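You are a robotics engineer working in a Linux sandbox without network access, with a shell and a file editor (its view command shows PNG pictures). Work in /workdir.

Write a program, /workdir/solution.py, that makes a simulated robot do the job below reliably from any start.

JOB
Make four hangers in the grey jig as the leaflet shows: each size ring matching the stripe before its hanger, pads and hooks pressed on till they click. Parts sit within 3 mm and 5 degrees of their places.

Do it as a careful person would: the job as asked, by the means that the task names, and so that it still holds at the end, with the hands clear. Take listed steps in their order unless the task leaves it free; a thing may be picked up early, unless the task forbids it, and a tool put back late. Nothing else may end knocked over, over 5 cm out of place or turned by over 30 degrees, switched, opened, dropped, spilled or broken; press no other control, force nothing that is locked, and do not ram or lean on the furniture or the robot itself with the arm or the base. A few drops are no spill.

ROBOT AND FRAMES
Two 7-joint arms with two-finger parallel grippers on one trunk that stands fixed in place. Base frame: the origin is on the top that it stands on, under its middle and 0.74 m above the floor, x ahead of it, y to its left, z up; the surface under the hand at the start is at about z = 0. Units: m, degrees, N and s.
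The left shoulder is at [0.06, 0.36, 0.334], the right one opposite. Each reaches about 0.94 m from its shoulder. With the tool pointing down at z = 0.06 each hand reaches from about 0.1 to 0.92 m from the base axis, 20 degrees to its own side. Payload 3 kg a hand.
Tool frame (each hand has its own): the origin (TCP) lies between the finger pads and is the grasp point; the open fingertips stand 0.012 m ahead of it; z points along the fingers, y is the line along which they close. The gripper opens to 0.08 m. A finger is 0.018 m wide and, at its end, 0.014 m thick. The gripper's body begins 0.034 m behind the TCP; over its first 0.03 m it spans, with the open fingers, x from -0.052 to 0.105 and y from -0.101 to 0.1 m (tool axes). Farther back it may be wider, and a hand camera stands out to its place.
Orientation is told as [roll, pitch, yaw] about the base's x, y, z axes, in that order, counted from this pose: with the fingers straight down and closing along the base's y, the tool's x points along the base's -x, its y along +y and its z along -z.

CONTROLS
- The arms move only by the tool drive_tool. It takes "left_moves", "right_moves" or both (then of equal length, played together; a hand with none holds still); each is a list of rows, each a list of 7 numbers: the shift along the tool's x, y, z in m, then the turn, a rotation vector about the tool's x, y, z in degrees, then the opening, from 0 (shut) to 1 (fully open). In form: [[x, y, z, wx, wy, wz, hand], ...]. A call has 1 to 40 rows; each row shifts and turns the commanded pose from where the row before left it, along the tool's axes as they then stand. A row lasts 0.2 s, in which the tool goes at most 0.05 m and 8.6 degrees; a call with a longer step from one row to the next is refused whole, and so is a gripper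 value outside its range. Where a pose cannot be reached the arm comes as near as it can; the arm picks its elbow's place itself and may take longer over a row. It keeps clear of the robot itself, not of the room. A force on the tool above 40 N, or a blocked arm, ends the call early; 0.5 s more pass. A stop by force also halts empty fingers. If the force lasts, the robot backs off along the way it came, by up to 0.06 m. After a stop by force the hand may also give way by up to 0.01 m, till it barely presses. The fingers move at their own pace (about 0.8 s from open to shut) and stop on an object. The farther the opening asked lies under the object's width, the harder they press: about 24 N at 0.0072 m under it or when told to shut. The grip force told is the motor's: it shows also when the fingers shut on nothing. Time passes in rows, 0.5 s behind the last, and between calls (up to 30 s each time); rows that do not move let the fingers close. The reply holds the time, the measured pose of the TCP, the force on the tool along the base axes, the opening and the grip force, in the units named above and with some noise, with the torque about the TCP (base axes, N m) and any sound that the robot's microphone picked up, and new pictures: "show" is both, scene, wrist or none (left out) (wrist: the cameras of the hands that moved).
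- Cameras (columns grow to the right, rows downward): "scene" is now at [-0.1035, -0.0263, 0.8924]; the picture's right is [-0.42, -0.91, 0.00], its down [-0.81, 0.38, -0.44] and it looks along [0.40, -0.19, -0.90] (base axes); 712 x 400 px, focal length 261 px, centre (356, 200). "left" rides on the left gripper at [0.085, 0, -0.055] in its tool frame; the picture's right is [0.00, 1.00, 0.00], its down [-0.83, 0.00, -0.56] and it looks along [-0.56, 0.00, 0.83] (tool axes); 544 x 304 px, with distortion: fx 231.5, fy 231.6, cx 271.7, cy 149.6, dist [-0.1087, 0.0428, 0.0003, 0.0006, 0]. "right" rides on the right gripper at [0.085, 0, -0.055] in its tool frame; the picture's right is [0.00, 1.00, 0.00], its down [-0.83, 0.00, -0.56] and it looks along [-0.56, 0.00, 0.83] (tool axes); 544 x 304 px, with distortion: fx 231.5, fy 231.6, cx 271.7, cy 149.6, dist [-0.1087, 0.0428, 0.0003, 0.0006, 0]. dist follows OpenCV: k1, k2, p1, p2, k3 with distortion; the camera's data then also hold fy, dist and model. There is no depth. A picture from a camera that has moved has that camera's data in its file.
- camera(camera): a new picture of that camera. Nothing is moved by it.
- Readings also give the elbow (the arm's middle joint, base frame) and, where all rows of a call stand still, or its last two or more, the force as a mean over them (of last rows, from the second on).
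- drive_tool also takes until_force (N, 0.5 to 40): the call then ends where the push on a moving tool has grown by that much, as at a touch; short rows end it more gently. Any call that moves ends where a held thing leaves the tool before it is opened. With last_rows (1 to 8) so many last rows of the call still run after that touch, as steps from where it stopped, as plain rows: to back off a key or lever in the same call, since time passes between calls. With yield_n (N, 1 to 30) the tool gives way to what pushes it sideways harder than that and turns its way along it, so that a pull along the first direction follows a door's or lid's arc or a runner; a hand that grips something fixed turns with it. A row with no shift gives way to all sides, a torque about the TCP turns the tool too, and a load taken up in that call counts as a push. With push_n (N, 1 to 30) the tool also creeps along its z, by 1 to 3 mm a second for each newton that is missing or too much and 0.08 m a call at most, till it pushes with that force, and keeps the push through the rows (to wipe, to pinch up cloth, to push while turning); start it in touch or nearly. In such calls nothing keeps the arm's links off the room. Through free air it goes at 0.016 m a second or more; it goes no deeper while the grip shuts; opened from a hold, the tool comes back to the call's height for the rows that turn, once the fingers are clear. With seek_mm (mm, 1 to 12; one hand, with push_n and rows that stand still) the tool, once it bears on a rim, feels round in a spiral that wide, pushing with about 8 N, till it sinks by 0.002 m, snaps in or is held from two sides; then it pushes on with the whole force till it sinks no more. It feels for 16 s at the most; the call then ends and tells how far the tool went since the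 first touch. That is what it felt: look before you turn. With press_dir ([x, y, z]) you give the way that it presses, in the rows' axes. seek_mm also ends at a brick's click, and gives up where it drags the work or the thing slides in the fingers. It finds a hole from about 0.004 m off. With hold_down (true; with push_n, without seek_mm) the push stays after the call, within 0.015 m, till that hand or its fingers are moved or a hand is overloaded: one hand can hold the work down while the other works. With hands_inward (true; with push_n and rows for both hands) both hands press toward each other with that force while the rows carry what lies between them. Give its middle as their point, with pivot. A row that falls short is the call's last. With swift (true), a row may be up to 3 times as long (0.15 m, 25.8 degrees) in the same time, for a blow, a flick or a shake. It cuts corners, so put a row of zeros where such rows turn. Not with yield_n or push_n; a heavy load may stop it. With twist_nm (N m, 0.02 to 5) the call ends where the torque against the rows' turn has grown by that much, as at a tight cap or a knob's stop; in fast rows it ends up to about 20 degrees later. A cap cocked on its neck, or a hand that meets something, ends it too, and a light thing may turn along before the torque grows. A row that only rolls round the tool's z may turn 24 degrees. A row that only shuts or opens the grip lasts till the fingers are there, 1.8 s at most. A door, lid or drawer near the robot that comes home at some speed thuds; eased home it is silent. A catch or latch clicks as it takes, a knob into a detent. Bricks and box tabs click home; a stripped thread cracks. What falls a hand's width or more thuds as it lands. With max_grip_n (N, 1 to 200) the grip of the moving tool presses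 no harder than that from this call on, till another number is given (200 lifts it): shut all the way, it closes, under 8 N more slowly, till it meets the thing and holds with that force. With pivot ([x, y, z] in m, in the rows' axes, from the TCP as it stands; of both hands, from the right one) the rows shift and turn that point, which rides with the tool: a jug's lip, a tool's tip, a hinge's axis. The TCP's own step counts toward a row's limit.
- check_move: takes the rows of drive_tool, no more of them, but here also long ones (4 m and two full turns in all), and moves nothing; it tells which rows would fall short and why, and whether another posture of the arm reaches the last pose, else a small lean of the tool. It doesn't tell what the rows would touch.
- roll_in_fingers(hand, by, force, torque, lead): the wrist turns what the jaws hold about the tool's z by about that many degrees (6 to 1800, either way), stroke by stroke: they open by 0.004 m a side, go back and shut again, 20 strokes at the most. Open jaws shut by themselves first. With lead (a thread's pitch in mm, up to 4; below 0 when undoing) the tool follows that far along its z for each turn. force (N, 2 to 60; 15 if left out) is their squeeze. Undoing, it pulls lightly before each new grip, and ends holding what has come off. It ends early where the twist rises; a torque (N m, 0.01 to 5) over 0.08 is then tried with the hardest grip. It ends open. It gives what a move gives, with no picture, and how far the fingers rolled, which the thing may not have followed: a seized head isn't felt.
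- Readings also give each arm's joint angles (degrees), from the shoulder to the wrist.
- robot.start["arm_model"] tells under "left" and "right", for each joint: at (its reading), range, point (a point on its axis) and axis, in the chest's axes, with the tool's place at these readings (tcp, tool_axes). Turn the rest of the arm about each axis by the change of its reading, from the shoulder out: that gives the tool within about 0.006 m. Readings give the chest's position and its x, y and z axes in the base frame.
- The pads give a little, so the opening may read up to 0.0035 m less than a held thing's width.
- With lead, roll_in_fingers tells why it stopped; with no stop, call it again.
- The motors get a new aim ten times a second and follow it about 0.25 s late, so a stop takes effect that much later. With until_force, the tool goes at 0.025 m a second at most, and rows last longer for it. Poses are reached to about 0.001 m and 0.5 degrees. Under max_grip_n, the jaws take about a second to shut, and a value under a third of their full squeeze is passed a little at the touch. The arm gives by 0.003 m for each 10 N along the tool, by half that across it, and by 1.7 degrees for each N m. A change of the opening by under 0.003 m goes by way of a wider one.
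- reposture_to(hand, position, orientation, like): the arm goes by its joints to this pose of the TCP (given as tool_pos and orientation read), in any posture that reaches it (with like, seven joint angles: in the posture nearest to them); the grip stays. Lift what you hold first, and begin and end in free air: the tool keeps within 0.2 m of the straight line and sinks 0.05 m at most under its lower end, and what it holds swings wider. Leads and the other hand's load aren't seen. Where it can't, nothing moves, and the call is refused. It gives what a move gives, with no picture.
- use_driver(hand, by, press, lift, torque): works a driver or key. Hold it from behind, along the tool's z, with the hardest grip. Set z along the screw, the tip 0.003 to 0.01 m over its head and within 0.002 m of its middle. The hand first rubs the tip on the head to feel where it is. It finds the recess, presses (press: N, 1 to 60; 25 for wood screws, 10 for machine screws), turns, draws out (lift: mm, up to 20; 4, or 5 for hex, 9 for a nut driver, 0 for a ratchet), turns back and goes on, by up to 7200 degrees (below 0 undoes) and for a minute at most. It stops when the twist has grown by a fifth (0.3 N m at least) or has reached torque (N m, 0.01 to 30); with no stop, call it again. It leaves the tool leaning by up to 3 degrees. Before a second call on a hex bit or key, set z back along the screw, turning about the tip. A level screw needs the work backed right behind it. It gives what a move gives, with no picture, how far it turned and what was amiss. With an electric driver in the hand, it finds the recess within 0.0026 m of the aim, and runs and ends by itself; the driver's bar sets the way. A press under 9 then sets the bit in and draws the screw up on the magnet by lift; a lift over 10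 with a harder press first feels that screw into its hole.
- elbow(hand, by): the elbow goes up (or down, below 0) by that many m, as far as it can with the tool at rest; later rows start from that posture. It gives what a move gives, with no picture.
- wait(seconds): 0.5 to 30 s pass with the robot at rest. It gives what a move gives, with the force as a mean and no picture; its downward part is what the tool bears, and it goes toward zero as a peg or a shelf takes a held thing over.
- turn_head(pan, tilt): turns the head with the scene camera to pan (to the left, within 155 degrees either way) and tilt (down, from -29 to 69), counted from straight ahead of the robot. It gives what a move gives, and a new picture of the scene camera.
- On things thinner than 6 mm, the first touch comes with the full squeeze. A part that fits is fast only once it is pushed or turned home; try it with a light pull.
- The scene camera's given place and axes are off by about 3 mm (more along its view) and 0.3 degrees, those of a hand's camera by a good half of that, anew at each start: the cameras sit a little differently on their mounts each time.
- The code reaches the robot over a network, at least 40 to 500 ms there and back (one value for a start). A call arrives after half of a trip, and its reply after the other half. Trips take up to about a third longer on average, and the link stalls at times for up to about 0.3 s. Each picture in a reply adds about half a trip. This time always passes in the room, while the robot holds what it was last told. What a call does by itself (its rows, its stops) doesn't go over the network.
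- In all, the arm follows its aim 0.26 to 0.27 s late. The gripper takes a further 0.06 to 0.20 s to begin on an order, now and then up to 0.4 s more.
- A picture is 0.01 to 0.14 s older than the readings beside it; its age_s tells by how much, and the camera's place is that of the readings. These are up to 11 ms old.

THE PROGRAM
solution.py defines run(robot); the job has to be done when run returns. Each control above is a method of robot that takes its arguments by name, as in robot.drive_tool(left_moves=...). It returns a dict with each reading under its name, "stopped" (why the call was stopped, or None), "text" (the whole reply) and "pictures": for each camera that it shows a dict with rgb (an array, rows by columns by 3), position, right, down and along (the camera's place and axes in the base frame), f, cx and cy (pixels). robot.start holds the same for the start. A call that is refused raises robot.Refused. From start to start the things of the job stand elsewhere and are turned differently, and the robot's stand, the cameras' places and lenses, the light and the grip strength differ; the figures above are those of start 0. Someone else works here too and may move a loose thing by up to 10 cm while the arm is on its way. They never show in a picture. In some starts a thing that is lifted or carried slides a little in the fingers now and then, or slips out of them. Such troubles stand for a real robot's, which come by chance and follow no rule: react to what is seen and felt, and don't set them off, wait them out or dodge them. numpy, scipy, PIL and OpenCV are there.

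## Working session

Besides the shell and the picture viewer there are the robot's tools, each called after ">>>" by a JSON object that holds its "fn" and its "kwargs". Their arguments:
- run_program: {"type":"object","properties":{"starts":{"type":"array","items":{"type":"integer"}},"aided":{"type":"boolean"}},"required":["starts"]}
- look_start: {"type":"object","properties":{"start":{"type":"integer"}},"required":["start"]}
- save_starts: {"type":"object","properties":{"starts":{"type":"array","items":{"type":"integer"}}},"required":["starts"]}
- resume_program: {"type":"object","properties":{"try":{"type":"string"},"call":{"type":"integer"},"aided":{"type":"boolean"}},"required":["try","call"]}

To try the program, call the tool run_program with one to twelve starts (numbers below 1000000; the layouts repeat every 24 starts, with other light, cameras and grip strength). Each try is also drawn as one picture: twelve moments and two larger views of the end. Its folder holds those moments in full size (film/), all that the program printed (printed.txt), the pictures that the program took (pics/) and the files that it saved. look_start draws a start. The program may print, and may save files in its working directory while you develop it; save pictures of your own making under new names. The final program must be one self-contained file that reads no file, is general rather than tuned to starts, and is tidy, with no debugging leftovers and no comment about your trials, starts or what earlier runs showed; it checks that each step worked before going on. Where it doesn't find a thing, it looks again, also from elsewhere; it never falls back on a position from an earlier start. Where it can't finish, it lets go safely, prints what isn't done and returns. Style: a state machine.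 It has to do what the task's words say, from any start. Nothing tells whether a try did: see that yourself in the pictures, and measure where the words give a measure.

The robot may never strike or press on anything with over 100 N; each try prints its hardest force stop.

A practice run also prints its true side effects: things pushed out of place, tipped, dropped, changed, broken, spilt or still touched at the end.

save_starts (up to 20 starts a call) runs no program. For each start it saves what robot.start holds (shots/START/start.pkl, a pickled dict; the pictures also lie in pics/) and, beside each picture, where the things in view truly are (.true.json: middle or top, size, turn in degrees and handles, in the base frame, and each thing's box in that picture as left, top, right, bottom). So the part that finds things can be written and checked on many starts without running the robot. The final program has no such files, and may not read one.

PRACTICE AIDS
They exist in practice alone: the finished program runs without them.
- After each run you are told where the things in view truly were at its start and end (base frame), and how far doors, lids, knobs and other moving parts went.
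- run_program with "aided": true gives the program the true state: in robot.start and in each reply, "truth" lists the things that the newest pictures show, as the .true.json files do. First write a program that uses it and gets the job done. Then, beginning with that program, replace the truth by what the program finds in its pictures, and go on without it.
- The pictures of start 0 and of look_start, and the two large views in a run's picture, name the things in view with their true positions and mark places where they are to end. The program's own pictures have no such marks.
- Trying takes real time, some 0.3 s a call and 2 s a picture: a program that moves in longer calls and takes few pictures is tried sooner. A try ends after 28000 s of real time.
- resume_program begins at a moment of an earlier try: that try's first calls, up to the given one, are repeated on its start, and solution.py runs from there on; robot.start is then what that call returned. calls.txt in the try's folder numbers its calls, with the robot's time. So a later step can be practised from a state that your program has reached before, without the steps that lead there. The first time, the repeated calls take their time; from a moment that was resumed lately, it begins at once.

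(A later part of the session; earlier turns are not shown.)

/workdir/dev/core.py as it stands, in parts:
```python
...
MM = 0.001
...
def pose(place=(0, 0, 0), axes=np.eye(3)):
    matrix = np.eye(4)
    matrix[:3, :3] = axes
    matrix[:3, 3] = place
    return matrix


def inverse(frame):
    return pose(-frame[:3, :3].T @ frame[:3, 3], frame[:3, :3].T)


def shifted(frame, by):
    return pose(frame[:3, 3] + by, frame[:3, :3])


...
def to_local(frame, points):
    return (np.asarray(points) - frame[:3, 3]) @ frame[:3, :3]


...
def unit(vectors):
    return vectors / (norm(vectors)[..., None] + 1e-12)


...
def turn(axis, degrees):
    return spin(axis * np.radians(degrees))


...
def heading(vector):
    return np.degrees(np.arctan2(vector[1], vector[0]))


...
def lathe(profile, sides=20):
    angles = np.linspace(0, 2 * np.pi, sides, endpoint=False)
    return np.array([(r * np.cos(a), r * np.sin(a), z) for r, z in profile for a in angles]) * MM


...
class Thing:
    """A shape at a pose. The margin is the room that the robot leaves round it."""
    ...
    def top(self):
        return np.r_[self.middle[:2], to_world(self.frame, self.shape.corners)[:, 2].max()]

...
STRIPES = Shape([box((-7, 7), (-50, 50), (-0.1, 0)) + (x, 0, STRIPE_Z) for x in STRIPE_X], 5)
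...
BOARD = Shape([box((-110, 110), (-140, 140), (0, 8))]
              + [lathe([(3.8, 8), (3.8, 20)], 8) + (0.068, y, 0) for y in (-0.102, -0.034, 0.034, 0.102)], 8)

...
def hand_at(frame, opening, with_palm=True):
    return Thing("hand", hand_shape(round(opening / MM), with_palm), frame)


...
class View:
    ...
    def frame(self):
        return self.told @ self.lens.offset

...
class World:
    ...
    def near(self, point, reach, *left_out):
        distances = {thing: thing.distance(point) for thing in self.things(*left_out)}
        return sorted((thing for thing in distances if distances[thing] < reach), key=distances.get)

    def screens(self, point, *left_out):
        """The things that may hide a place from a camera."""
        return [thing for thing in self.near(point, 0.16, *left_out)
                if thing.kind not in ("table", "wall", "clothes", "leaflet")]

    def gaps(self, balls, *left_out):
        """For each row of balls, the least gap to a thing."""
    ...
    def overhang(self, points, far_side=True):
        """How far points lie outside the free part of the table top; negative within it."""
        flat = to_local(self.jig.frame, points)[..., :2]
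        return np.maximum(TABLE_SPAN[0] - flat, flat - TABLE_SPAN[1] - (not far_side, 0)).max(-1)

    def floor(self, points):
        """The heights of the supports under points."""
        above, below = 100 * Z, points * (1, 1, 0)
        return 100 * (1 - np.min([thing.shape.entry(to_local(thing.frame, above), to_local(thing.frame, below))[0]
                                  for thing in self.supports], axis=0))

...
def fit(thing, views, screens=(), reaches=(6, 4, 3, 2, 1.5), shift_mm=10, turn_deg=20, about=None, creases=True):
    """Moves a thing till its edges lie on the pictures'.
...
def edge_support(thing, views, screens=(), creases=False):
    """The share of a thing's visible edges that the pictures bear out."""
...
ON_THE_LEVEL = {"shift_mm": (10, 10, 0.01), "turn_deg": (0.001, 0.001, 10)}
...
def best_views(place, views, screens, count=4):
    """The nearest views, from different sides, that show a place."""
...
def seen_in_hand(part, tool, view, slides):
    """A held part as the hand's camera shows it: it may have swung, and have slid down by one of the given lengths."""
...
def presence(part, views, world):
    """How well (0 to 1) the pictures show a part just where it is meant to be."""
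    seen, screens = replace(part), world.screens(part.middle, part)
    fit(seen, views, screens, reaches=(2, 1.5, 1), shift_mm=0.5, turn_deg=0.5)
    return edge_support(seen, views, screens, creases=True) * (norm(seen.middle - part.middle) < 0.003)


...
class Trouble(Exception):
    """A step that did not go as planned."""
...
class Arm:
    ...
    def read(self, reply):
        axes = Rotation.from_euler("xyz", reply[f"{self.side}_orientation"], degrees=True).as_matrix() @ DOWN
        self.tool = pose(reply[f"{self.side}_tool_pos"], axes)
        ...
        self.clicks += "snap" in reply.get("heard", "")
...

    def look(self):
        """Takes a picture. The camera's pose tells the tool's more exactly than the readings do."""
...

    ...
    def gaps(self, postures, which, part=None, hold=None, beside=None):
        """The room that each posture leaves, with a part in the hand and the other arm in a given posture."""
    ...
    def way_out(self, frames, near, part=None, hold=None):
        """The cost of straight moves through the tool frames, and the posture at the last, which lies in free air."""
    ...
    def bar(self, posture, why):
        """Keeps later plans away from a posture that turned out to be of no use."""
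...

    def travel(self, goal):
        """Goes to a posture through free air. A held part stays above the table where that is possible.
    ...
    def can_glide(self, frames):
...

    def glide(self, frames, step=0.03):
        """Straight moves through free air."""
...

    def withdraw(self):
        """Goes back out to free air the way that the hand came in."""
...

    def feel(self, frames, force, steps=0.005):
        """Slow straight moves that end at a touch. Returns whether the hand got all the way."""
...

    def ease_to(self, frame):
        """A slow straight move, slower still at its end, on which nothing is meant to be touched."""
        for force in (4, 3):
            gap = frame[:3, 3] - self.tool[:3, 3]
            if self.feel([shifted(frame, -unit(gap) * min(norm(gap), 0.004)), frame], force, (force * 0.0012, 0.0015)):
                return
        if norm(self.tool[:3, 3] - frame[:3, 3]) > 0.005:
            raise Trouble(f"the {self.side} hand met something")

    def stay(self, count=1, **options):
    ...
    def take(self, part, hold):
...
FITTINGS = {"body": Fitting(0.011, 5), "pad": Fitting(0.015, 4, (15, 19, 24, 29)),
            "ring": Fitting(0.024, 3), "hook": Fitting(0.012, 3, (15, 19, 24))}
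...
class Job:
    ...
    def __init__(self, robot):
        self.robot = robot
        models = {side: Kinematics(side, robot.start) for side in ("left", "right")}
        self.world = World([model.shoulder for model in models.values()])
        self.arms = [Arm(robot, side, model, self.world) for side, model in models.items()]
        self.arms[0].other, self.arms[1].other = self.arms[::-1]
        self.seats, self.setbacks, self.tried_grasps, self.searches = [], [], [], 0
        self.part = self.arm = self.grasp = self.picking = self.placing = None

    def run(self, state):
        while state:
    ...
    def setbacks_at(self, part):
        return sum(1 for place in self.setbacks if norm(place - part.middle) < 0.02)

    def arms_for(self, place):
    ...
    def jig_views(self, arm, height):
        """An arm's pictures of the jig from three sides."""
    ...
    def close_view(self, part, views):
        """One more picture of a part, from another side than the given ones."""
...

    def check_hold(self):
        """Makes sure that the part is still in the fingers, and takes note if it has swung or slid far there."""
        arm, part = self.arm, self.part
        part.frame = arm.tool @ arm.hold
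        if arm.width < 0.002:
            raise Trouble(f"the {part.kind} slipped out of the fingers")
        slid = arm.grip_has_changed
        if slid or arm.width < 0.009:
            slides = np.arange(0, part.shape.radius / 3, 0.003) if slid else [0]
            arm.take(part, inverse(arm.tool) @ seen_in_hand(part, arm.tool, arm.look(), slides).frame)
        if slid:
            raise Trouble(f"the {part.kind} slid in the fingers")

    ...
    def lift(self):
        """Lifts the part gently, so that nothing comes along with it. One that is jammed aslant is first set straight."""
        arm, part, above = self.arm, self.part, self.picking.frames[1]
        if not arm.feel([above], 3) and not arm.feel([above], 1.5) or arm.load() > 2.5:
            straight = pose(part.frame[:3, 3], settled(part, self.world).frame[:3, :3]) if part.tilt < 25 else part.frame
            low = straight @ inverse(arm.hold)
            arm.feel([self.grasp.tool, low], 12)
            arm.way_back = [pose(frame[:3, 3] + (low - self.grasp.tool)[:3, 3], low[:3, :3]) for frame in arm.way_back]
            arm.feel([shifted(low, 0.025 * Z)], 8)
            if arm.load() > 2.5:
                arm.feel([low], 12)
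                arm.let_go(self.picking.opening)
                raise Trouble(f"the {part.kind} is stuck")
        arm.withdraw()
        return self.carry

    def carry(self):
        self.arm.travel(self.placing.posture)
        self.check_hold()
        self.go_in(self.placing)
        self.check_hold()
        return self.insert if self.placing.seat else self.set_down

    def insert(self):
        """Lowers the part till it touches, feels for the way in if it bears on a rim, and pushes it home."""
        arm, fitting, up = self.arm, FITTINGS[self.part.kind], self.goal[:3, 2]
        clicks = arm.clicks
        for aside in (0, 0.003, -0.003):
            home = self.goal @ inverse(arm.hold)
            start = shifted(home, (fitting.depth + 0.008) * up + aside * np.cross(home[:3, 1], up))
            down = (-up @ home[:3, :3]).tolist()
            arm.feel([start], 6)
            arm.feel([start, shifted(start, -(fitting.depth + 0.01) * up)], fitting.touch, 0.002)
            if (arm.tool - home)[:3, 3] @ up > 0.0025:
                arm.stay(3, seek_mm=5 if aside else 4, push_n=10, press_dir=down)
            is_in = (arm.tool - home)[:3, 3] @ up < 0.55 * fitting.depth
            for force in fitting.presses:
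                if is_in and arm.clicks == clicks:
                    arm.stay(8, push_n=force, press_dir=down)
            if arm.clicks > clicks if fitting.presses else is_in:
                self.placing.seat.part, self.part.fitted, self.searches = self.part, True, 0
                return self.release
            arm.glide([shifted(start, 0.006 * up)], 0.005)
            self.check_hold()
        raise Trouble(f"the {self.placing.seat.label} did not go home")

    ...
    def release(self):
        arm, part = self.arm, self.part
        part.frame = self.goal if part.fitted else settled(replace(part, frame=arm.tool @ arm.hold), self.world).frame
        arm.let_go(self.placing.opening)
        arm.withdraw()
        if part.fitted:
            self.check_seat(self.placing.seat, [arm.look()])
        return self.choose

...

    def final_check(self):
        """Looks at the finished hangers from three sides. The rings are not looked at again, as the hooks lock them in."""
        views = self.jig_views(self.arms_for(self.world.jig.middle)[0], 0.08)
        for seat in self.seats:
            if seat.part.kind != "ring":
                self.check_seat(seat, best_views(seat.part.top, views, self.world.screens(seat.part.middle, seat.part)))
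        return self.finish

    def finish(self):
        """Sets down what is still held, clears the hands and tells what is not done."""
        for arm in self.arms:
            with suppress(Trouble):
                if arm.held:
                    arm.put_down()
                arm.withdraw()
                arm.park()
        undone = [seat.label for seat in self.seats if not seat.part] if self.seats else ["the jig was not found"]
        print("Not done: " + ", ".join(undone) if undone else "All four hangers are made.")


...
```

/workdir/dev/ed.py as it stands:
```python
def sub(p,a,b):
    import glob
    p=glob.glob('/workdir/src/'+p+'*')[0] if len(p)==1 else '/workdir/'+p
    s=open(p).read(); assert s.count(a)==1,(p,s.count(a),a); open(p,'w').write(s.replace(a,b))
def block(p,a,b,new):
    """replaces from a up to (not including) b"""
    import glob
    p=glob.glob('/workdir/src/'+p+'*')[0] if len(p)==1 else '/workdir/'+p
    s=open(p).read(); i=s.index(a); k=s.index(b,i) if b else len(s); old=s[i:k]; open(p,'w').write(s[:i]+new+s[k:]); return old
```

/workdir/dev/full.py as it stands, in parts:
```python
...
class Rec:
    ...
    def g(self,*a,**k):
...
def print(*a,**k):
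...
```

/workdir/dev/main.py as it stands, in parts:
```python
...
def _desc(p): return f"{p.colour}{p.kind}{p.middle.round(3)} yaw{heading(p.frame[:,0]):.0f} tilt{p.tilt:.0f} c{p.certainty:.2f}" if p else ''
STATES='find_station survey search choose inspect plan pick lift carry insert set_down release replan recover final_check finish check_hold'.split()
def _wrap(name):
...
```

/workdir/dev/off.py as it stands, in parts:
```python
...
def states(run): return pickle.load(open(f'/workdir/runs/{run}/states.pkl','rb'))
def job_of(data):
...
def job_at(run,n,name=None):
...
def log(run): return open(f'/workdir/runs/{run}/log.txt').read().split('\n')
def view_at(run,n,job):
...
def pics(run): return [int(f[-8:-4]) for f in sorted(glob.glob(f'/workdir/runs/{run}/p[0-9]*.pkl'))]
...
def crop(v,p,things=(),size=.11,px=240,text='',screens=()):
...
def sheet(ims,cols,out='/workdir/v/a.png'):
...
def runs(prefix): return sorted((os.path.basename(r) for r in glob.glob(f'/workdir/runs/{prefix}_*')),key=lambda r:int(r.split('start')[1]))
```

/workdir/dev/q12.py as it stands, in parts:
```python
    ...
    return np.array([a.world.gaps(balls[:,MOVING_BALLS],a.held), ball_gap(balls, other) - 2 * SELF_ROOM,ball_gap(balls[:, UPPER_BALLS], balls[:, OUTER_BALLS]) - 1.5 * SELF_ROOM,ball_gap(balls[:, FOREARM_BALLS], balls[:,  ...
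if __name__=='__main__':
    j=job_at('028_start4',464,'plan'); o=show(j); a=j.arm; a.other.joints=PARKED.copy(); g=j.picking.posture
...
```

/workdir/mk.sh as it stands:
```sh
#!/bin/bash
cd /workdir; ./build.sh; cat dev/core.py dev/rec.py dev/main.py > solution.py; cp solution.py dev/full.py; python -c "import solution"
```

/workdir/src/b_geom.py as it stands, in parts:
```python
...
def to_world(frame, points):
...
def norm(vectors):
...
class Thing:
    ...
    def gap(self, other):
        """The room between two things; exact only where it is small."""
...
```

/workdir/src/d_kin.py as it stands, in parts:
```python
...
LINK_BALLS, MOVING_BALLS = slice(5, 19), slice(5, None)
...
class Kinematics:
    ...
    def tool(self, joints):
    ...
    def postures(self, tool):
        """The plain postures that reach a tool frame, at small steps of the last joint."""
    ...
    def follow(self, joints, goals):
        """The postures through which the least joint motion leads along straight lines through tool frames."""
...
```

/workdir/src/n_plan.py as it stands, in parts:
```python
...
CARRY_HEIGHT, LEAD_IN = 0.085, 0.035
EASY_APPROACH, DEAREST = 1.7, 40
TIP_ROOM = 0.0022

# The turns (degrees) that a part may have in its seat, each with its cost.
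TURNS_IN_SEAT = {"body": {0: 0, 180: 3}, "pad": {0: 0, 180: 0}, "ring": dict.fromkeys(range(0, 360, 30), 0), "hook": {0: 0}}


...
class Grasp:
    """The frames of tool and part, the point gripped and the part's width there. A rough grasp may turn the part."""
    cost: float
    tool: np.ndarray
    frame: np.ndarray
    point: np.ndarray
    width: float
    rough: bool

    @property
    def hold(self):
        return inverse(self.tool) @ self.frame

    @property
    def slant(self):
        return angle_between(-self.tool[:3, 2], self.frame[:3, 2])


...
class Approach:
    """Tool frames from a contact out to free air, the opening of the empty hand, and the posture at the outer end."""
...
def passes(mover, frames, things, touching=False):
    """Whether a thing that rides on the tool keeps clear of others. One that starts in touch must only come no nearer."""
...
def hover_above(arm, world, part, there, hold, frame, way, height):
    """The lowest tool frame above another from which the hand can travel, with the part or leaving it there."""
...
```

View /workdir/v/a.png

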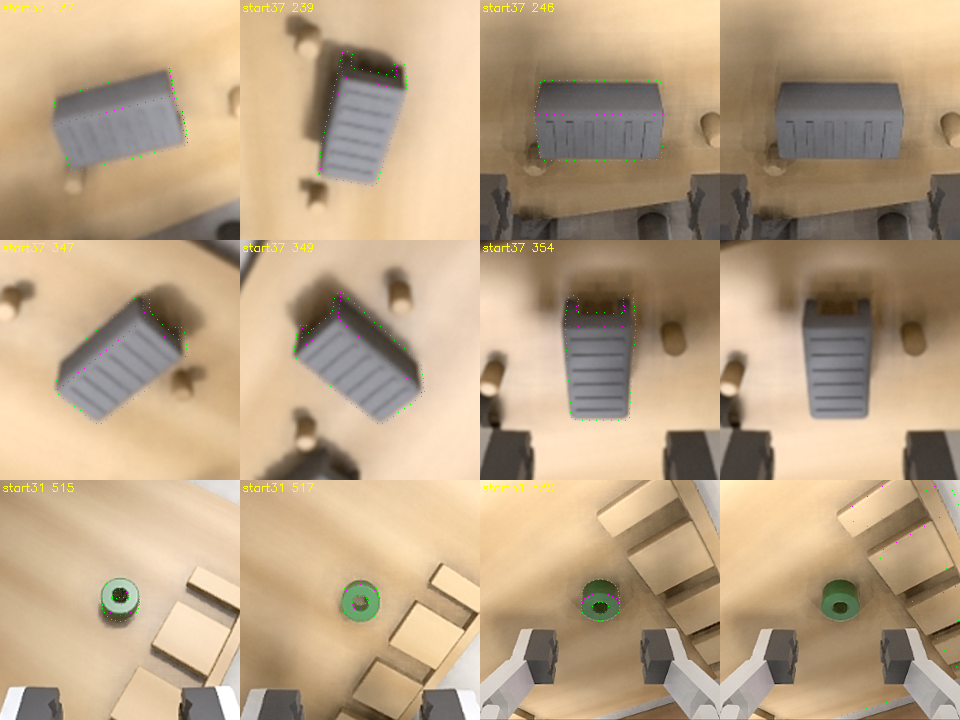

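```bash
cd /workdir/dev; export OMP_NUM_THREADS=1 OPENBLAS_NUM_THREADS=1; python - <<'E'
from off import *
ims=[]
for run in runs('026')+runs('027')+runs('028')+runs('029'):
    j=job_of([s for s in states(run) if s[1]=='choose'][0][2])
    print(run,[(b.kind,(1e3*to_local(j.world.jig.frame,b.frame[:3,3])[:2]).round(1).tolist(),round(heading(b.frame[:,0]),1)) for b in j.world.boards])
    if run in('029_start37','029_start31'):
        b=j.world.boards[run=='029_start37']; V=[view_at(run,k,j) for k in pics(run) if k<48][1:]
        for v in best_views(b.middle,V,[],2): ims.append(crop(v,b.middle,[b],.36,400))
sheet(ims,2)
E
```

```text
026_start0 [('rack', [9.5, 305.1], np.float64(0.2)), ('board', [-5.0, -305.4], np.float64(0.0))]
026_start2 [('rack', [9.5, 305.1], np.float64(0.2)), ('board', [-5.1, -304.9], np.float64(0.1))]
026_start4 [('rack', [9.7, 304.9], np.float64(0.2)), ('board', [-4.8, -305.2], np.float64(0.1))]
026_start5 [('rack', [9.8, 305.5], np.float64(0.1)), ('board', [-5.2, -305.6], np.float64(-0.1))]
026_start6 [('rack', [9.6, 305.1], np.float64(0.1)), ('board', [-5.3, -305.4], np.float64(-0.1))]
026_start7 [('rack', [2.7, 307.8], np.float64(-1.7)), ('board', [-5.2, -305.0], np.float64(0.1))]
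026_start20 [('rack', [9.7, 305.5], np.float64(0.3)), ('board', [-5.1, -305.6], np.float64(0.1))]
026_start21 [('rack', [9.8, 306.0], np.float64(0.1)), ('board', [-5.5, -305.7], np.float64(-0.0))]
027_start0 [('rack', [9.7, 304.9], np.float64(0.2)), ('board', [-5.2, -304.9], np.float64(0.1))]
027_start5 [('rack', [9.8, 305.3], np.float64(0.1)), ('board', [-5.5, -305.4], np.float64(-0.1))]
028_start2 [('rack', [9.6, 305.2], np.float64(0.2)), ('board', [-5.1, -305.2], np.float64(0.1))]
028_start4 [('rack', [9.8, 305.2], np.float64(0.2)), ('board', [-5.0, -305.2], np.float64(0.0))]
028_start6 [('rack', [9.6, 305.0], np.float64(0.0)), ('board', [-5.2, -305.8], np.float64(-0.1))]
028_start7 [('rack', [2.6, 308.1], np.float64(-1.7)), ('board', [-5.2, -305.5], np.float64(0.0))]
028_start19 [('rack', [5.7, 306.3], np.float64(-2.3)), ('board', [-4.9, -305.6], np.float64(0.1))]
028_start20 [('rack', [9.7, 305.5], np.float64(0.2)), ('board', [-5.1, -305.4], np.float64(0.0))]
028_start21 [('rack', [9.8, 305.5], np.float64(0.1)), ('board', [-5.4, -305.8], np.float64(-0.1))]
028_start23 [('rack', [9.7, 304.9], np.float64(0.1)), ('board', [-5.3, -305.2], np.float64(0.0))]
029_start28 [('rack', [9.4, 305.2], np.float64(0.2)), ('board', [-5.0, -305.4], np.float64(-0.0))]
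029_start30 [('rack', [9.4, 305.0], np.float64(0.2)), ('board', [-5.1, -305.0], np.float64(0.2))]
029_start31 [('rack', [2.8, 307.3], np.float64(-1.7)), ('board', [-5.0, -305.6], np.float64(-0.0))]
029_start35 [('rack', [9.9, 305.3], np.float64(0.1)), ('board', [-4.8, -305.6], np.float64(0.1))]
029_start37 [('rack', [9.7, 305.7], np.float64(0.2)), ('board', [-5.2, -305.5], np.float64(-0.0))]
029_start38 [('rack', [9.7, 305.3], np.float64(0.2)), ('board', [-5.3, -305.6], np.float64(0.0))]
029_start44 [('rack', [9.8, 304.9], np.float64(0.2)), ('board', [-5.2, -305.5], np.float64(0.1))]
029_start47 [('rack', [9.8, 305.2], np.float64(0.2)), ('board', [-5.1, -305.9], np.float64(0.0))]
```

View /workdir/v/a.png

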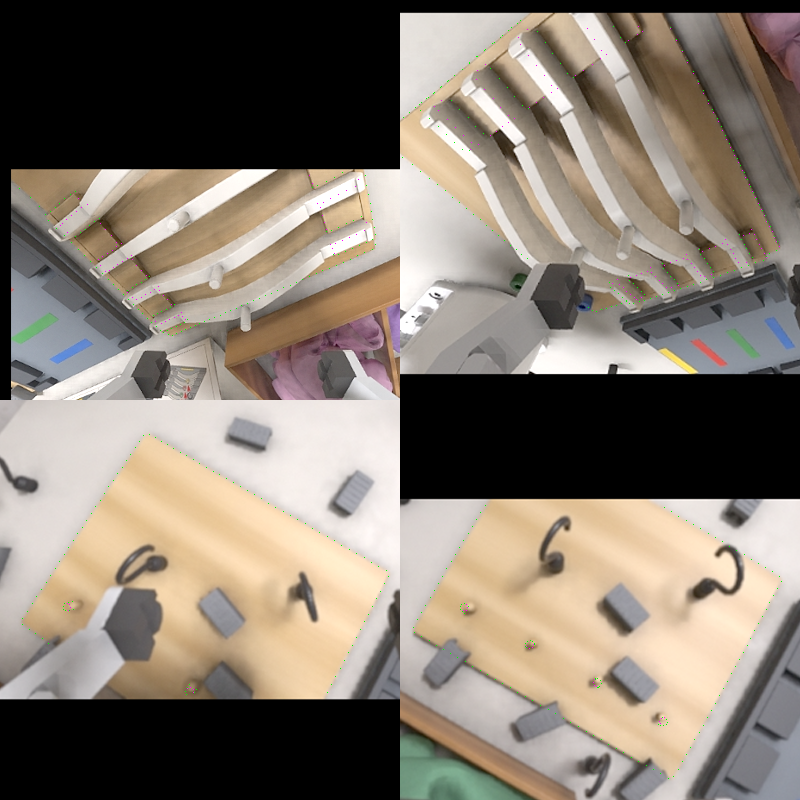

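```bash
cd /workdir/dev; export OMP_NUM_THREADS=1 OPENBLAS_NUM_THREADS=1; python - <<'E'
from off import *
for run in runs('028')+runs('029'):
  L=log(run); n=0
  for l in L:
    if l[:1].isdigit(): n=int(l.split()[0])
    if 'TROUBLE pick' in l and 'met some' in l:
        j=job_at(run,n,'recover'); a=j.arm; w=j.world; g=j.grasp
        h=hand_at(g.tool,j.picking.opening); h2=hand_at(a.tool,j.picking.opening)
        t=min(w.near(g.point,.2,j.part),key=h2.gap)
        pegs=to_world(w.boards[1].frame,[(0.068,y,.02) for y in(-.102,-.034,.034,.102)]); p=to_local(a.tool,pegs); p=p[norm(p).argmin()]
        print(run,n,t.kind,'plan gap %.1f now %.1f'%(1e3*h.gap(t),1e3*h2.gap(t)),'half',round(j.picking.opening*500,1),'peg',(p*1e3).round(1),'short',(1e3*to_local(a.tool,g.tool[:3,3])).round(1))
E
sed -n '/^class Shape/,$p' ../src/b_geom.py | sed -n '/def distance/,/def entry/p;/def gap/,/def hides/p'
```

```text
029_start31 532 rack plan gap 1.8 now 1.2 half 19.0 peg [-399.1 -410.5   94. ] short [-1.4 -0.4  6.3]
029_start37 248 board plan gap 1.3 now 1.1 half 24.5 peg [-24.4 -23.4  11.2] short [ 0.1 -0.2  9.2]
029_start37 264 board plan gap 1.4 now 2.0 half 24.5 peg [24.9 22.9 11.3] short [ 0.9 -0.4  9.1]
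029_start37 356 board plan gap 1.5 now 1.2 half 18.3 peg [13.5 23.7 11.1] short [-0.6 -1.4  8.8]
029_start37 368 board plan gap 1.2 now 1.4 half 18.3 peg [-13.6 -26.2  11.4] short [ 0.2 -0.7  9.1]
029_start37 381 board plan gap 1.3 now 2.0 half 18.3 peg [14.3 25.3 11.2] short [0.4 0.1 8.8]
029_start37 395 board plan gap 1.9 now 0.9 half 24.5 peg [25.  22.8 11.3] short [-0.3  1.   9.1]
029_start37 409 board plan gap 1.4 now 2.1 half 18.3 peg [-14.5 -25.1  11.1] short [-0.4  0.   8.7]
029_start37 423 board plan gap 1.4 now 1.4 half 24.5 peg [-24.3 -22.9  11.5] short [0.2 0.1 9.2]
029_start37 439 board plan gap 1.5 now 1.4 half 24.5 peg [23.5 22.8 11.7] short [-1.3 -0.3  9.4]
029_start37 454 board plan gap 1.4 now 2.1 half 18.3 peg [14.6 24.2 11.1] short [ 0.5 -1.1  9. ]
029_start37 466 board plan gap 2.3 now 2.7 half 18.3 peg [-14.9 -25.5   8.9] short [-0.5  0.2  6. ]
029_start37 480 board plan gap 1.2 now 0.6 half 24.5 peg [-24.7 -23.8  11.1] short [-0.2 -0.7  9. ]
029_start37 495 board plan gap 1.4 now 1.8 half 18.3 peg [14.1 25.4 11. ] short [0.1 0.  8.7]
    def distance(self, points):
        """A lower bound of the distance of points in the shape's own frame; negative inside."""
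        heights = points @ self.planes[:, :3].T + self.planes[:, 3]
        return np.maximum.reduceat(heights, self.first_plane, axis=-1).min(-1)

    def entry(self, eye, points):
    def distance(self, points):
        return self.shape.distance(to_local(self.frame, points))

    def hides(self, eye, points):
        return self.shape.entry(to_local(self.frame, eye), to_local(self.frame, points))[0] < 1

    def gap(self, other):
    def gap(self, other):
        """The room between two things; exact only where it is small."""
        """The room between two things; exact only where it is small."""
        least = max(0.02, other.margin + 0.01)
        least = max(0.02, other.margin + 0.01)
        apart = max(other.distance(self.middle) - self.shape.radius, self.distance(other.middle) - other.shape.radius)
        apart = max(other.distance(self.middle) - self.shape.radius, self.distance(other.middle) - other.shape.radius)
        if apart > least:
        if apart > least:
            return apart
            return apart
        for a, b in ((self, other), (other, self)):
        for a, b in ((self, other), (other, self)):
            points = to_world(inverse(b.frame) @ a.frame, a.shape.points)
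            points = to_world(inverse(b.frame) @ a.frame, a.shape.points)
            near = points[norm(points - b.shape.middle) < b.shape.radius + max(least, 0)]
            near = points[norm(points - b.shape.middle) < b.shape.radius + max(least, 0)]
            if len(near):
            if len(near):
                least = min(least, b.shape.distance(near).min())
                least = min(least, b.shape.distance(near).min())
        return least
        return least


    def overlaps(self, other):
    def overlaps(self, other):
        """Whether the two share so much room that they cannot both be there."""
        """Whether the two share so much room that they cannot both be there."""
        return (norm(self.middle - other.middle) < self.shape.radius + other.shape.radius
        return (norm(self.middle - other.middle) < self.shape.radius + other.shape.radius
                and max(np.mean(b.distance(to_world(a.frame, a.shape.points[::3])) < MM)
                and max(np.mean(b.distance(to_world(a.frame, a.shape.points[::3])) < MM)
                        for a, b in ((self, other), (other, self))) > 0.2)
                        for a, b in ((self, other), (other, self))) > 0.2)
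```

```bash
cd /workdir/dev; export OMP_NUM_THREADS=1 OPENBLAS_NUM_THREADS=1; cp -r ../src ../src_029; python - <<'E'
from ed import *
sub('c','lathe([(3.8, 8), (3.8, 20)], 8)','lathe([(6, 8), (6, 20)], 8)')
sub('m','''        if norm(self.tool[:3, 3] - frame[:3, 3]) > 0.005:
            raise''','''        if norm(self.tool[:3, 3] - frame[:3, 3]) > 0.005:
            min(self.world.things(self.held), key=hand_at(self.tool, self.width).gap).margin += MM
            raise''')
sub('m','''"""A slow straight move, slower still at its end, on which nothing is meant to be touched."""''','''"""A slow straight move, slower still at its end. A thing that it touches is given more room from then on."""''')
sub('f','''    def floor(self, points):''','''    def off_columns(self, point):
        """The level shift to a point from the axis of the nearer arm's column."""
        return min(((point - column.frame[:3, 3]) * (X + Y) for column in self.keep_outs), key=norm)

    def floor(self, points):''')
sub('n','''TIP_ROOM = 0.0022
''','''TIP_ROOM = 0.0022

# So near to an arm's column a hand can hardly get at a part, and so far from it with ease.
CORNERED, ROOMY = 0.137, 0.18
''')
s=open('/workdir/src/n_plan.py').read()
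s+='''def slides_out(world, part):
    """For each direction in which a part can slide away from an arm's column: a cost, the direction and a length."""
    things = world.near(part.middle, 0.2, part, world.table)
    least = min([0.005] + [part.gap(thing) for thing in things]) - MM
    for way in (turn(Z, yaw)[:, 0] for yaw in range(0, 360, 10)):
        stops = []
        for length in np.arange(0.005, 0.12, 0.005):
            moved = replace(part, frame=shifted(part.frame, length * way))
            room, away = min(map(moved.gap, things)), norm(world.off_columns(moved.middle))
            if room < least or world.overhang(moved.middle) > -0.06:
                break
            if away > CORNERED + 0.004:
                stops.append((max(ROOMY - away, 0) / 0.01 + max(0.02 - room, 0) / 0.008 + length / 0.04, length))
        if stops:
            yield min(stops)[0], way, min(stops)[1]


def strokes(world, body, part):
    """Ways to slide a part out with the side of a body's end: a cost, the body's frame behind the part, and its shift."""
    for (cost, way, length), facing, end, tilt in itertools.product(slides_out(world, part), (1, -1), (1, -1), (2, 9, 16)):
        axes = np.column_stack([facing * np.cross(way, Z), facing * way, Z]) @ turn(Y, end * tilt)
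        behind = ((to_world(part.frame, part.shape.corners) - part.middle) @ way).min() - 0.011
        frame = pose(part.middle + behind * way, axes) @ pose(-end * (106 + 0.7 * tilt) * MM * X)
        yield cost + tilt / 12, shifted(frame, (0.004 - replace(body, frame=frame).bottom) * Z), (length + 0.005) * way


def plan_sweep(arm, world, part):
    """The tool frames, from a stroke's end back to free air, by which the held body slides a part out; or None."""
    body, best = arm.held, None
    things = world.near(part.middle, 0.45, body, part)
    for cost, frame, shift in sorted(strokes(world, body, part), key=lambda stroke: stroke[0]):
        if best and cost + EASY_APPROACH > best.cost:
            break
        start = frame @ inverse(arm.hold)
        frames = [shifted(start, shift), start, shifted(start, (part.top[2] + 0.012) * Z)]
        frames.append(hover_above(arm, world, body, part, arm.hold, frames[2], Z + unit(world.off_columns(part.middle)), CARRY_HEIGHT))
        if (frames[3] is not None and passes(replace(body, frame=frames[0] @ arm.hold), frames, things)
                and passes(hand_at(frames[0], arm.width), frames, things + world.keep_outs)):
            effort, posture = arm.way_out(frames, arm.joints, body, arm.hold)
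            if cost + effort / 3 < (best.cost if best else DEAREST):
                best = Approach(cost + effort / 3, frames, arm.width, posture)
    return best


'''
open('/workdir/src/n_plan.py','w').write(s)
sub('z','if norm(place - part.middle) < 0.02)','if norm((place - part.middle)[:2]) < 0.02)')
block('z','    def check_hold(self):','    @property\n    def goal','''    def check_hold(self, in_doubt=False):
        """Makes sure that the part is still in the fingers, and takes note if it has swung or slid there."""
        arm, part = self.arm, self.part
        part.frame = arm.tool @ arm.hold
        if arm.width < 0.002:
            raise Trouble(f"the {part.kind} slipped out of the fingers")
        slid_far = arm.grip_has_changed
        in_doubt = in_doubt or abs(arm.width - arm.held_width) > 0.00025
        if in_doubt or arm.width < 0.009:
            slides = np.arange(0, part.shape.radius / 3, 0.003) if in_doubt else [0]
            arm.take(part, inverse(arm.tool) @ seen_in_hand(part, arm.tool, arm.look(), slides).frame)
        if slid_far:
            raise Trouble(f"the {part.kind} slid in the fingers")

    def check_jig(self):
        """Measures the jig again, as it stands loose, and moves the seats with it. Returns the pictures."""
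        views, jig = self.jig_views(self.arms_for(self.world.jig.middle)[0], 0.05), self.world.jig.frame
        stripes, fitted = Thing("stripes", STRIPES, jig), [seat.part for seat in self.seats if seat.part]
        fit(stripes, views, fitted, creases=False, **ON_THE_LEVEL)
        if edge_support(stripes, views, fitted) > 0.6:
            self.world.jig.frame = stripes.frame
            for rider in self.seats + fitted:
                rider.frame = stripes.frame @ inverse(jig) @ rider.frame
        self.jig_was_pushed = False
        return views

    def check_seat(self, seat, views):
        """Makes sure that a part which has no click sits in its seat, with a closer look where the views leave doubt."""
        if presence(seat.part, views, self.world) < 0.45:
            self.check_jig()
            views = self.close_view(seat.part, [])
            views += self.close_view(seat.part, views)
            if views and max(presence(seat.part, [view], self.world) for view in views) < 0.33:
                self.part, seat.part, self.part.fitted = seat.part, None, False
                raise Trouble(f"the {seat.label} is not in its place")

    def go_in(self, way):
        """From free air to just above a contact."""
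        arm, frames = self.arm, way.frames[-2::-1]
        path = arm.kinematics.follow(arm.joints, frames)
        if path is None or arm.gaps(path, LINK_BALLS, arm.held, arm.hold).min() < 0 or not arm.can_glide(frames):
            raise arm.bar(way.posture, "cannot reach down")
        arm.way_back = way.frames[-2:]
        arm.ease_to(frames[0])

''')
sub('z','''        self.part = self.arm = self.grasp = self.picking = self.placing = None
''','''        self.part = self.arm = self.grasp = self.picking = self.placing = None
        self.jig_was_pushed = False
''')
sub('z','''        arm.withdraw()
        return self.carry
''','''        arm.withdraw()
        return self.sweep if part.kind == "body" and self.placing.seat else self.carry

    def sweep(self):
        """On its way to the jig, a body's end slides out the small parts that lie too near an arm's column for a hand."""
        arm, world = self.arm, self.world
        cornered = [part for part in world.parts if part.kind != "body" and norm(world.off_columns(part.middle)) < CORNERED]
        for part in sorted(cornered, key=lambda part: -norm(world.off_columns(part.middle))):
            self.check_hold()
            way = plan_sweep(arm, world, part)
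            if way:
                end, start = way.frames[:2]
                arm.travel(way.posture)
                self.check_hold()
                self.go_in(way)
                arm.ease_to(start)
                arm.feel([end], 4)
                stroke = (arm.tool - start)[:3, 3] * (X + Y)
                part.frame = shifted(part.frame, stroke - 0.005 * unit(stroke))
                arm.glide([start], 0.01)
                arm.withdraw()
        return self.carry
''')
sub('z','''                arm.stay(3, seek_mm=5 if aside else 4, push_n=10, press_dir=down)
''','''                arm.stay(3, seek_mm=5 if aside else 4, push_n=10, press_dir=down)
                self.jig_was_pushed |= bool(aside) or norm((arm.tool - home)[:2, 3]) > 0.002
''')
sub('z','''            arm.glide([shifted(start, 0.006 * up)], 0.005)
            self.check_hold()''','''            arm.glide([shifted(arm.tool, (fitting.depth + 0.008) * up)], 0.005)
            self.check_hold(in_doubt=True)''')
sub('z','''        if part.fitted:
            self.check_seat(self.placing.seat, [arm.look()])
        return''','''        if part.fitted and not FITTINGS[part.kind].presses:
            self.check_seat(self.placing.seat, [arm.look()])
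        if self.jig_was_pushed:
            self.check_jig()
        return''')
sub('z','''        arm, part = self.arm, self.part
        if arm and arm.held and arm.width < 0.002:''','''        arm, part = self.arm, self.part
        if arm and arm.held:
            arm.read(self.robot.wait(seconds=2))
        if arm and arm.held and arm.width < 0.002:''')
block('z','    def final_check(self):','    def finish(self):','''    def final_check(self):
        """Looks at the finished hangers from three sides. All their other parts are locked to the bodies."""
        views = self.check_jig()
        for seat in self.seats:
            if seat.part.kind == "body":
                self.check_seat(seat, best_views(seat.part.middle, views, self.world.screens(seat.part.middle, seat.part)))
        return self.finish

''')
sub('dev/main.py','pick lift carry','pick lift sweep check_jig carry')
E
cd ..; ./mk.sh; cd dev; cat > q15.py <<'E'
from off import *
from dataclasses import replace
R=sys.argv[1:] or '027_start0 028_start2 029_start28 027_start5 029_start30 029_start31 022_start10 029_start35 022_start12 029_start37 029_start38 022_start16 028_start19 029_start44 028_start21 022_start22 029_start47'.split()
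for run in R:
    moved={}; print(run,end=': '); k=0
    for n,name,d in states(run):
        if name!='carry': continue
        j=job_of(d)
        if j.part.kind!='body' or k==4: break
        k+=1; w=j.world; a=j.arm; j.part.frame=a.tool@a.hold
        for i,f in moved.items(): min(w.parts,key=lambda p:norm(p.middle-i)).frame=f
        C=[p for p in w.parts if p.kind!='body' and norm(w.off_columns(p.middle))<CORNERED]
        for p in sorted(C,key=lambda p:-norm(w.off_columns(p.middle))):
            t=time.process_time(); way=plan_sweep(a,w,p); r0=norm(w.off_columns(p.middle))
            print(f'[{k}{a.side[0]} {p.kind}{r0*1e3:.0f}',end=' ')
            if way:
                s=(way.frames[0]-way.frames[1])[:3,3]; key=tuple(p.middle); p.frame=moved[key]=shifted(p.frame,s-.005*unit(s))
                b=replace(j.part,frame=way.frames[1]@a.hold); rb=min(norm(w.off_columns(q)) for q in to_world(b.frame,b.shape.points[::5]))
                print(f'->{norm(w.off_columns(p.middle))*1e3:.0f} L{norm(s)*1e3:.0f} t{b.tilt:.0f} rb{rb*1e3:.0f} c{way.cost:.0f}',end='')
            else: print('NONE',end='')
            print(f' {time.process_time()-t:.0f}s]',end=' ',flush=True)
    print()
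E
python q15.py
```

```text
027_start0: [1l pad134 NONE 2s] [1l pad131 NONE 2s] [2l pad134 NONE 2s] [2l pad131 NONE 2s] [3l pad134 NONE 2s] [3l pad131 NONE 2s] [4l pad134 NONE 2s] [4l pad131 NONE 2s] 
028_start2: [1l hook130 NONE 0s] [2l hook130 NONE 0s] [3l hook130 NONE 0s] [4l hook130 NONE 0s] 
029_start28: [1l pad123 NONE 0s] [2l pad123 NONE 0s] [3l pad123 NONE 0s] [4l pad123 NONE 0s] 
027_start5: [1r hook128 NONE 0s] [1r ring120 NONE 3s] [2l hook128 NONE 0s] [2l ring120 NONE 3s] [3r hook128 NONE 0s] [3r ring120 NONE 2s] [4r hook128 NONE 0s] [4r ring120 NONE 2s] 
029_start30: [1l pad111 NONE 1s] [1l ring109 NONE 2s] [2l pad111 NONE 1s] [2l ring109 NONE 2s] [3r pad111 NONE 1s] [3r ring109 NONE 2s] [4r pad111 NONE 1s] [4r ring109 NONE 2s] 
029_start31: [1l ring113 NONE 2s] [2l ring113 NONE 2s] [3l ring113 NONE 2s] [4l ring113 NONE 2s] 
022_start10: [1l pad124 NONE 1s] [1l pad116 NONE 1s] [2l pad124 NONE 1s] [2l pad116 NONE 1s] [3l pad124 ->147 L115 t9 rb115 c10 1s] [3l pad116 NONE 1s] [4l pad116 NONE 1s] 
029_start35: [1r ring110 NONE 1s] [2l ring110 NONE 1s] [3r ring110 NONE 1s] [4l ring110 NONE 1s] 
022_start12: [1r pad127 NONE 2s] [1r hook120 NONE 2s] [2l pad127 NONE 2s] [2l hook120 NONE 2s] [3l pad127 ->174 L85 t9 rb98 c4 0s] [3l hook120 NONE 2s] [4l hook120 NONE 2s] 
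029_start37: [1l ring118 NONE 2s] [2l ring118 ->168 L70 t2 rb83 c5 1s] 
029_start38: [1r ring133 NONE 3s] [1r pad128 NONE 1s] [2l ring133 NONE 3s] [2l pad128 NONE 1s] [3r ring133 ->142 L15 t2 rb103 c7 1s] [3r pad128 NONE 2s] [4l pad128 NONE 1s] 
022_start16: [1r ring135 NONE 2s] [1r hook132 NONE 2s] [2r ring135 NONE 2s] [2r hook132 NONE 2s] [3r ring135 NONE 2s] [3r hook132 NONE 2s] [4r ring135 NONE 2s] [4r hook132 NONE 2s] 
028_start19: [1l pad117 NONE 1s] [2l pad117 NONE 1s] [3l pad117 NONE 1s] [4l pad117 NONE 1s] 
029_start44: [1l ring121 NONE 3s] [2l ring121 NONE 3s] [3l ring121 NONE 2s] [4r ring121 ->145 L30 t2 rb87 c7 1s] 
028_start21: [1l pad132 ->161 L40 t9 rb95 c5 1s] [1l ring115 NONE 2s] [2l ring115 NONE 2s] [3r ring115 ->146 L40 t9 rb80 c8 1s] 
022_start22: [1r hook127 NONE 1s] [1r hook126 NONE 0s] [1r pad121 NONE 1s] [2l hook127 NONE 1s] [2l hook126 NONE 0s] [2l pad121 NONE 1s] [3l hook127 NONE 1s] [3l hook126 NONE 0s] [3l pad121 ->156 L60 t2 rb87 c5 1s] [4l hook127 NONE 1s] [4l hook126 NONE 0s] 
029_start47: [1r ring111 NONE 2s] [2r ring111 NONE 2s] [3r ring111 NONE 2s] [4r ring111 NONE 2s] 
```

```bash
cd /workdir/dev; export OMP_NUM_THREADS=1 OPENBLAS_NUM_THREADS=1; cat > q16.py <<'E'
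from off import *
from dataclasses import replace
import collections
def why_sweep(arm,world,part):
    body=arm.held; things = world.near(part.middle, 0.45, body, part); C=collections.Counter()
    for cost, frame, shift in strokes(world, body, part):
        start = frame @ inverse(arm.hold)
        frames = [shifted(start, shift), start, shifted(start, (part.top[2] + 0.012) * Z)]
        b=replace(body, frame=frames[0] @ arm.hold); h=hand_at(frames[0], arm.width)
        r=next(('b:'+t.kind for t in things if not passes(b,frames,[t])),None) or next(('h:'+t.kind for t in things+world.keep_outs if not passes(h,frames,[t])),None)
        if not r:
            frames.append(hover_above(arm, world, body, part, arm.hold, frames[2], Z + unit(world.off_columns(part.middle)), CARRY_HEIGHT))
            r='hover' if frames[3] is None else 'out' if not passes(b,frames,things) or not passes(h,frames,things+world.keep_outs) else 'ik' if not len(arm.kinematics.postures(frames[0])) else 'way' if arm.way_out(frames, arm.joints, body, arm.hold)[1] is None else 'OK'
        C[r]+=1
    return dict(C)
if __name__=='__main__':
  for run in '027_start0 029_start28 029_start30 029_start31 029_start35 029_start47 028_start19'.split():
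    S=[job_of(d) for n,name,d in states(run) if name=='carry']; S=[j for j in S if j.part.kind=='body']
    for j in S[-1:]:
        w=j.world
        for p in w.parts:
            if p.kind!='body' and norm(w.off_columns(p.middle))<CORNERED: print(run,j.arm.side,p.kind,p.middle,why_sweep(j.arm,w,p))
E
python q16.py
```

```text
027_start0 left pad [ 0.182 -0.313  0.008] {'way': 11, 'h:keep-out': 43, 'h:column': 42, 'b:pad': 4, 'b:column': 36, 'b:board': 4, 'b:hook': 4, 'b:jig': 6, 'b:body': 6}
027_start0 left pad [ 0.164 -0.444  0.008] {'b:column': 84, 'b:hook': 30, 'ik': 48, 'h:keep-out': 32, 'b:pad': 4, 'b:board': 8, 'h:column': 38, 'b:jig': 6, 'b:body': 2}
029_start28 left pad [ 0.159 -0.434  0.01 ] {'b:pad': 90, 'b:column': 6}
029_start30 right ring [0.163 0.396 0.006] {'h:keep-out': 67, 'b:column': 112, 'h:column': 20, 'way': 5, 'ik': 9, 'b:rack': 8, 'hover': 7}
029_start30 right pad [ 0.169 -0.34   0.008] {'b:hook': 42, 'h:keep-out': 13, 'h:column': 9, 'b:column': 126, 'b:board': 6, 'b:pad': 2, 'way': 4, 'b:body': 2}
029_start31 right ring [0.166 0.399 0.006] {'h:column': 45, 'ik': 20, 'h:keep-out': 11, 'b:jig': 8, 'b:body': 8, 'way': 4, 'b:column': 54, 'b:rack': 14, 'b:ring': 4}
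029_start35 left ring [0.078 0.469 0.006] {'way': 18, 'b:column': 146, 'h:keep-out': 41, 'b:rack': 4, 'h:column': 7}
029_start47 left ring [0.086 0.252 0.006] {'b:column': 114, 'b:post': 20, 'h:keep-out': 46, 'way': 16, 'b:jig': 6, 'b:rack': 6, 'b:ring': 6, 'h:column': 14}
028_start19 left pad [ 0.176 -0.367  0.008] {'b:column': 30, 'b:board': 8, 'h:keep-out': 9, 'way': 9, 'b:jig': 2, 'b:body': 2}
```

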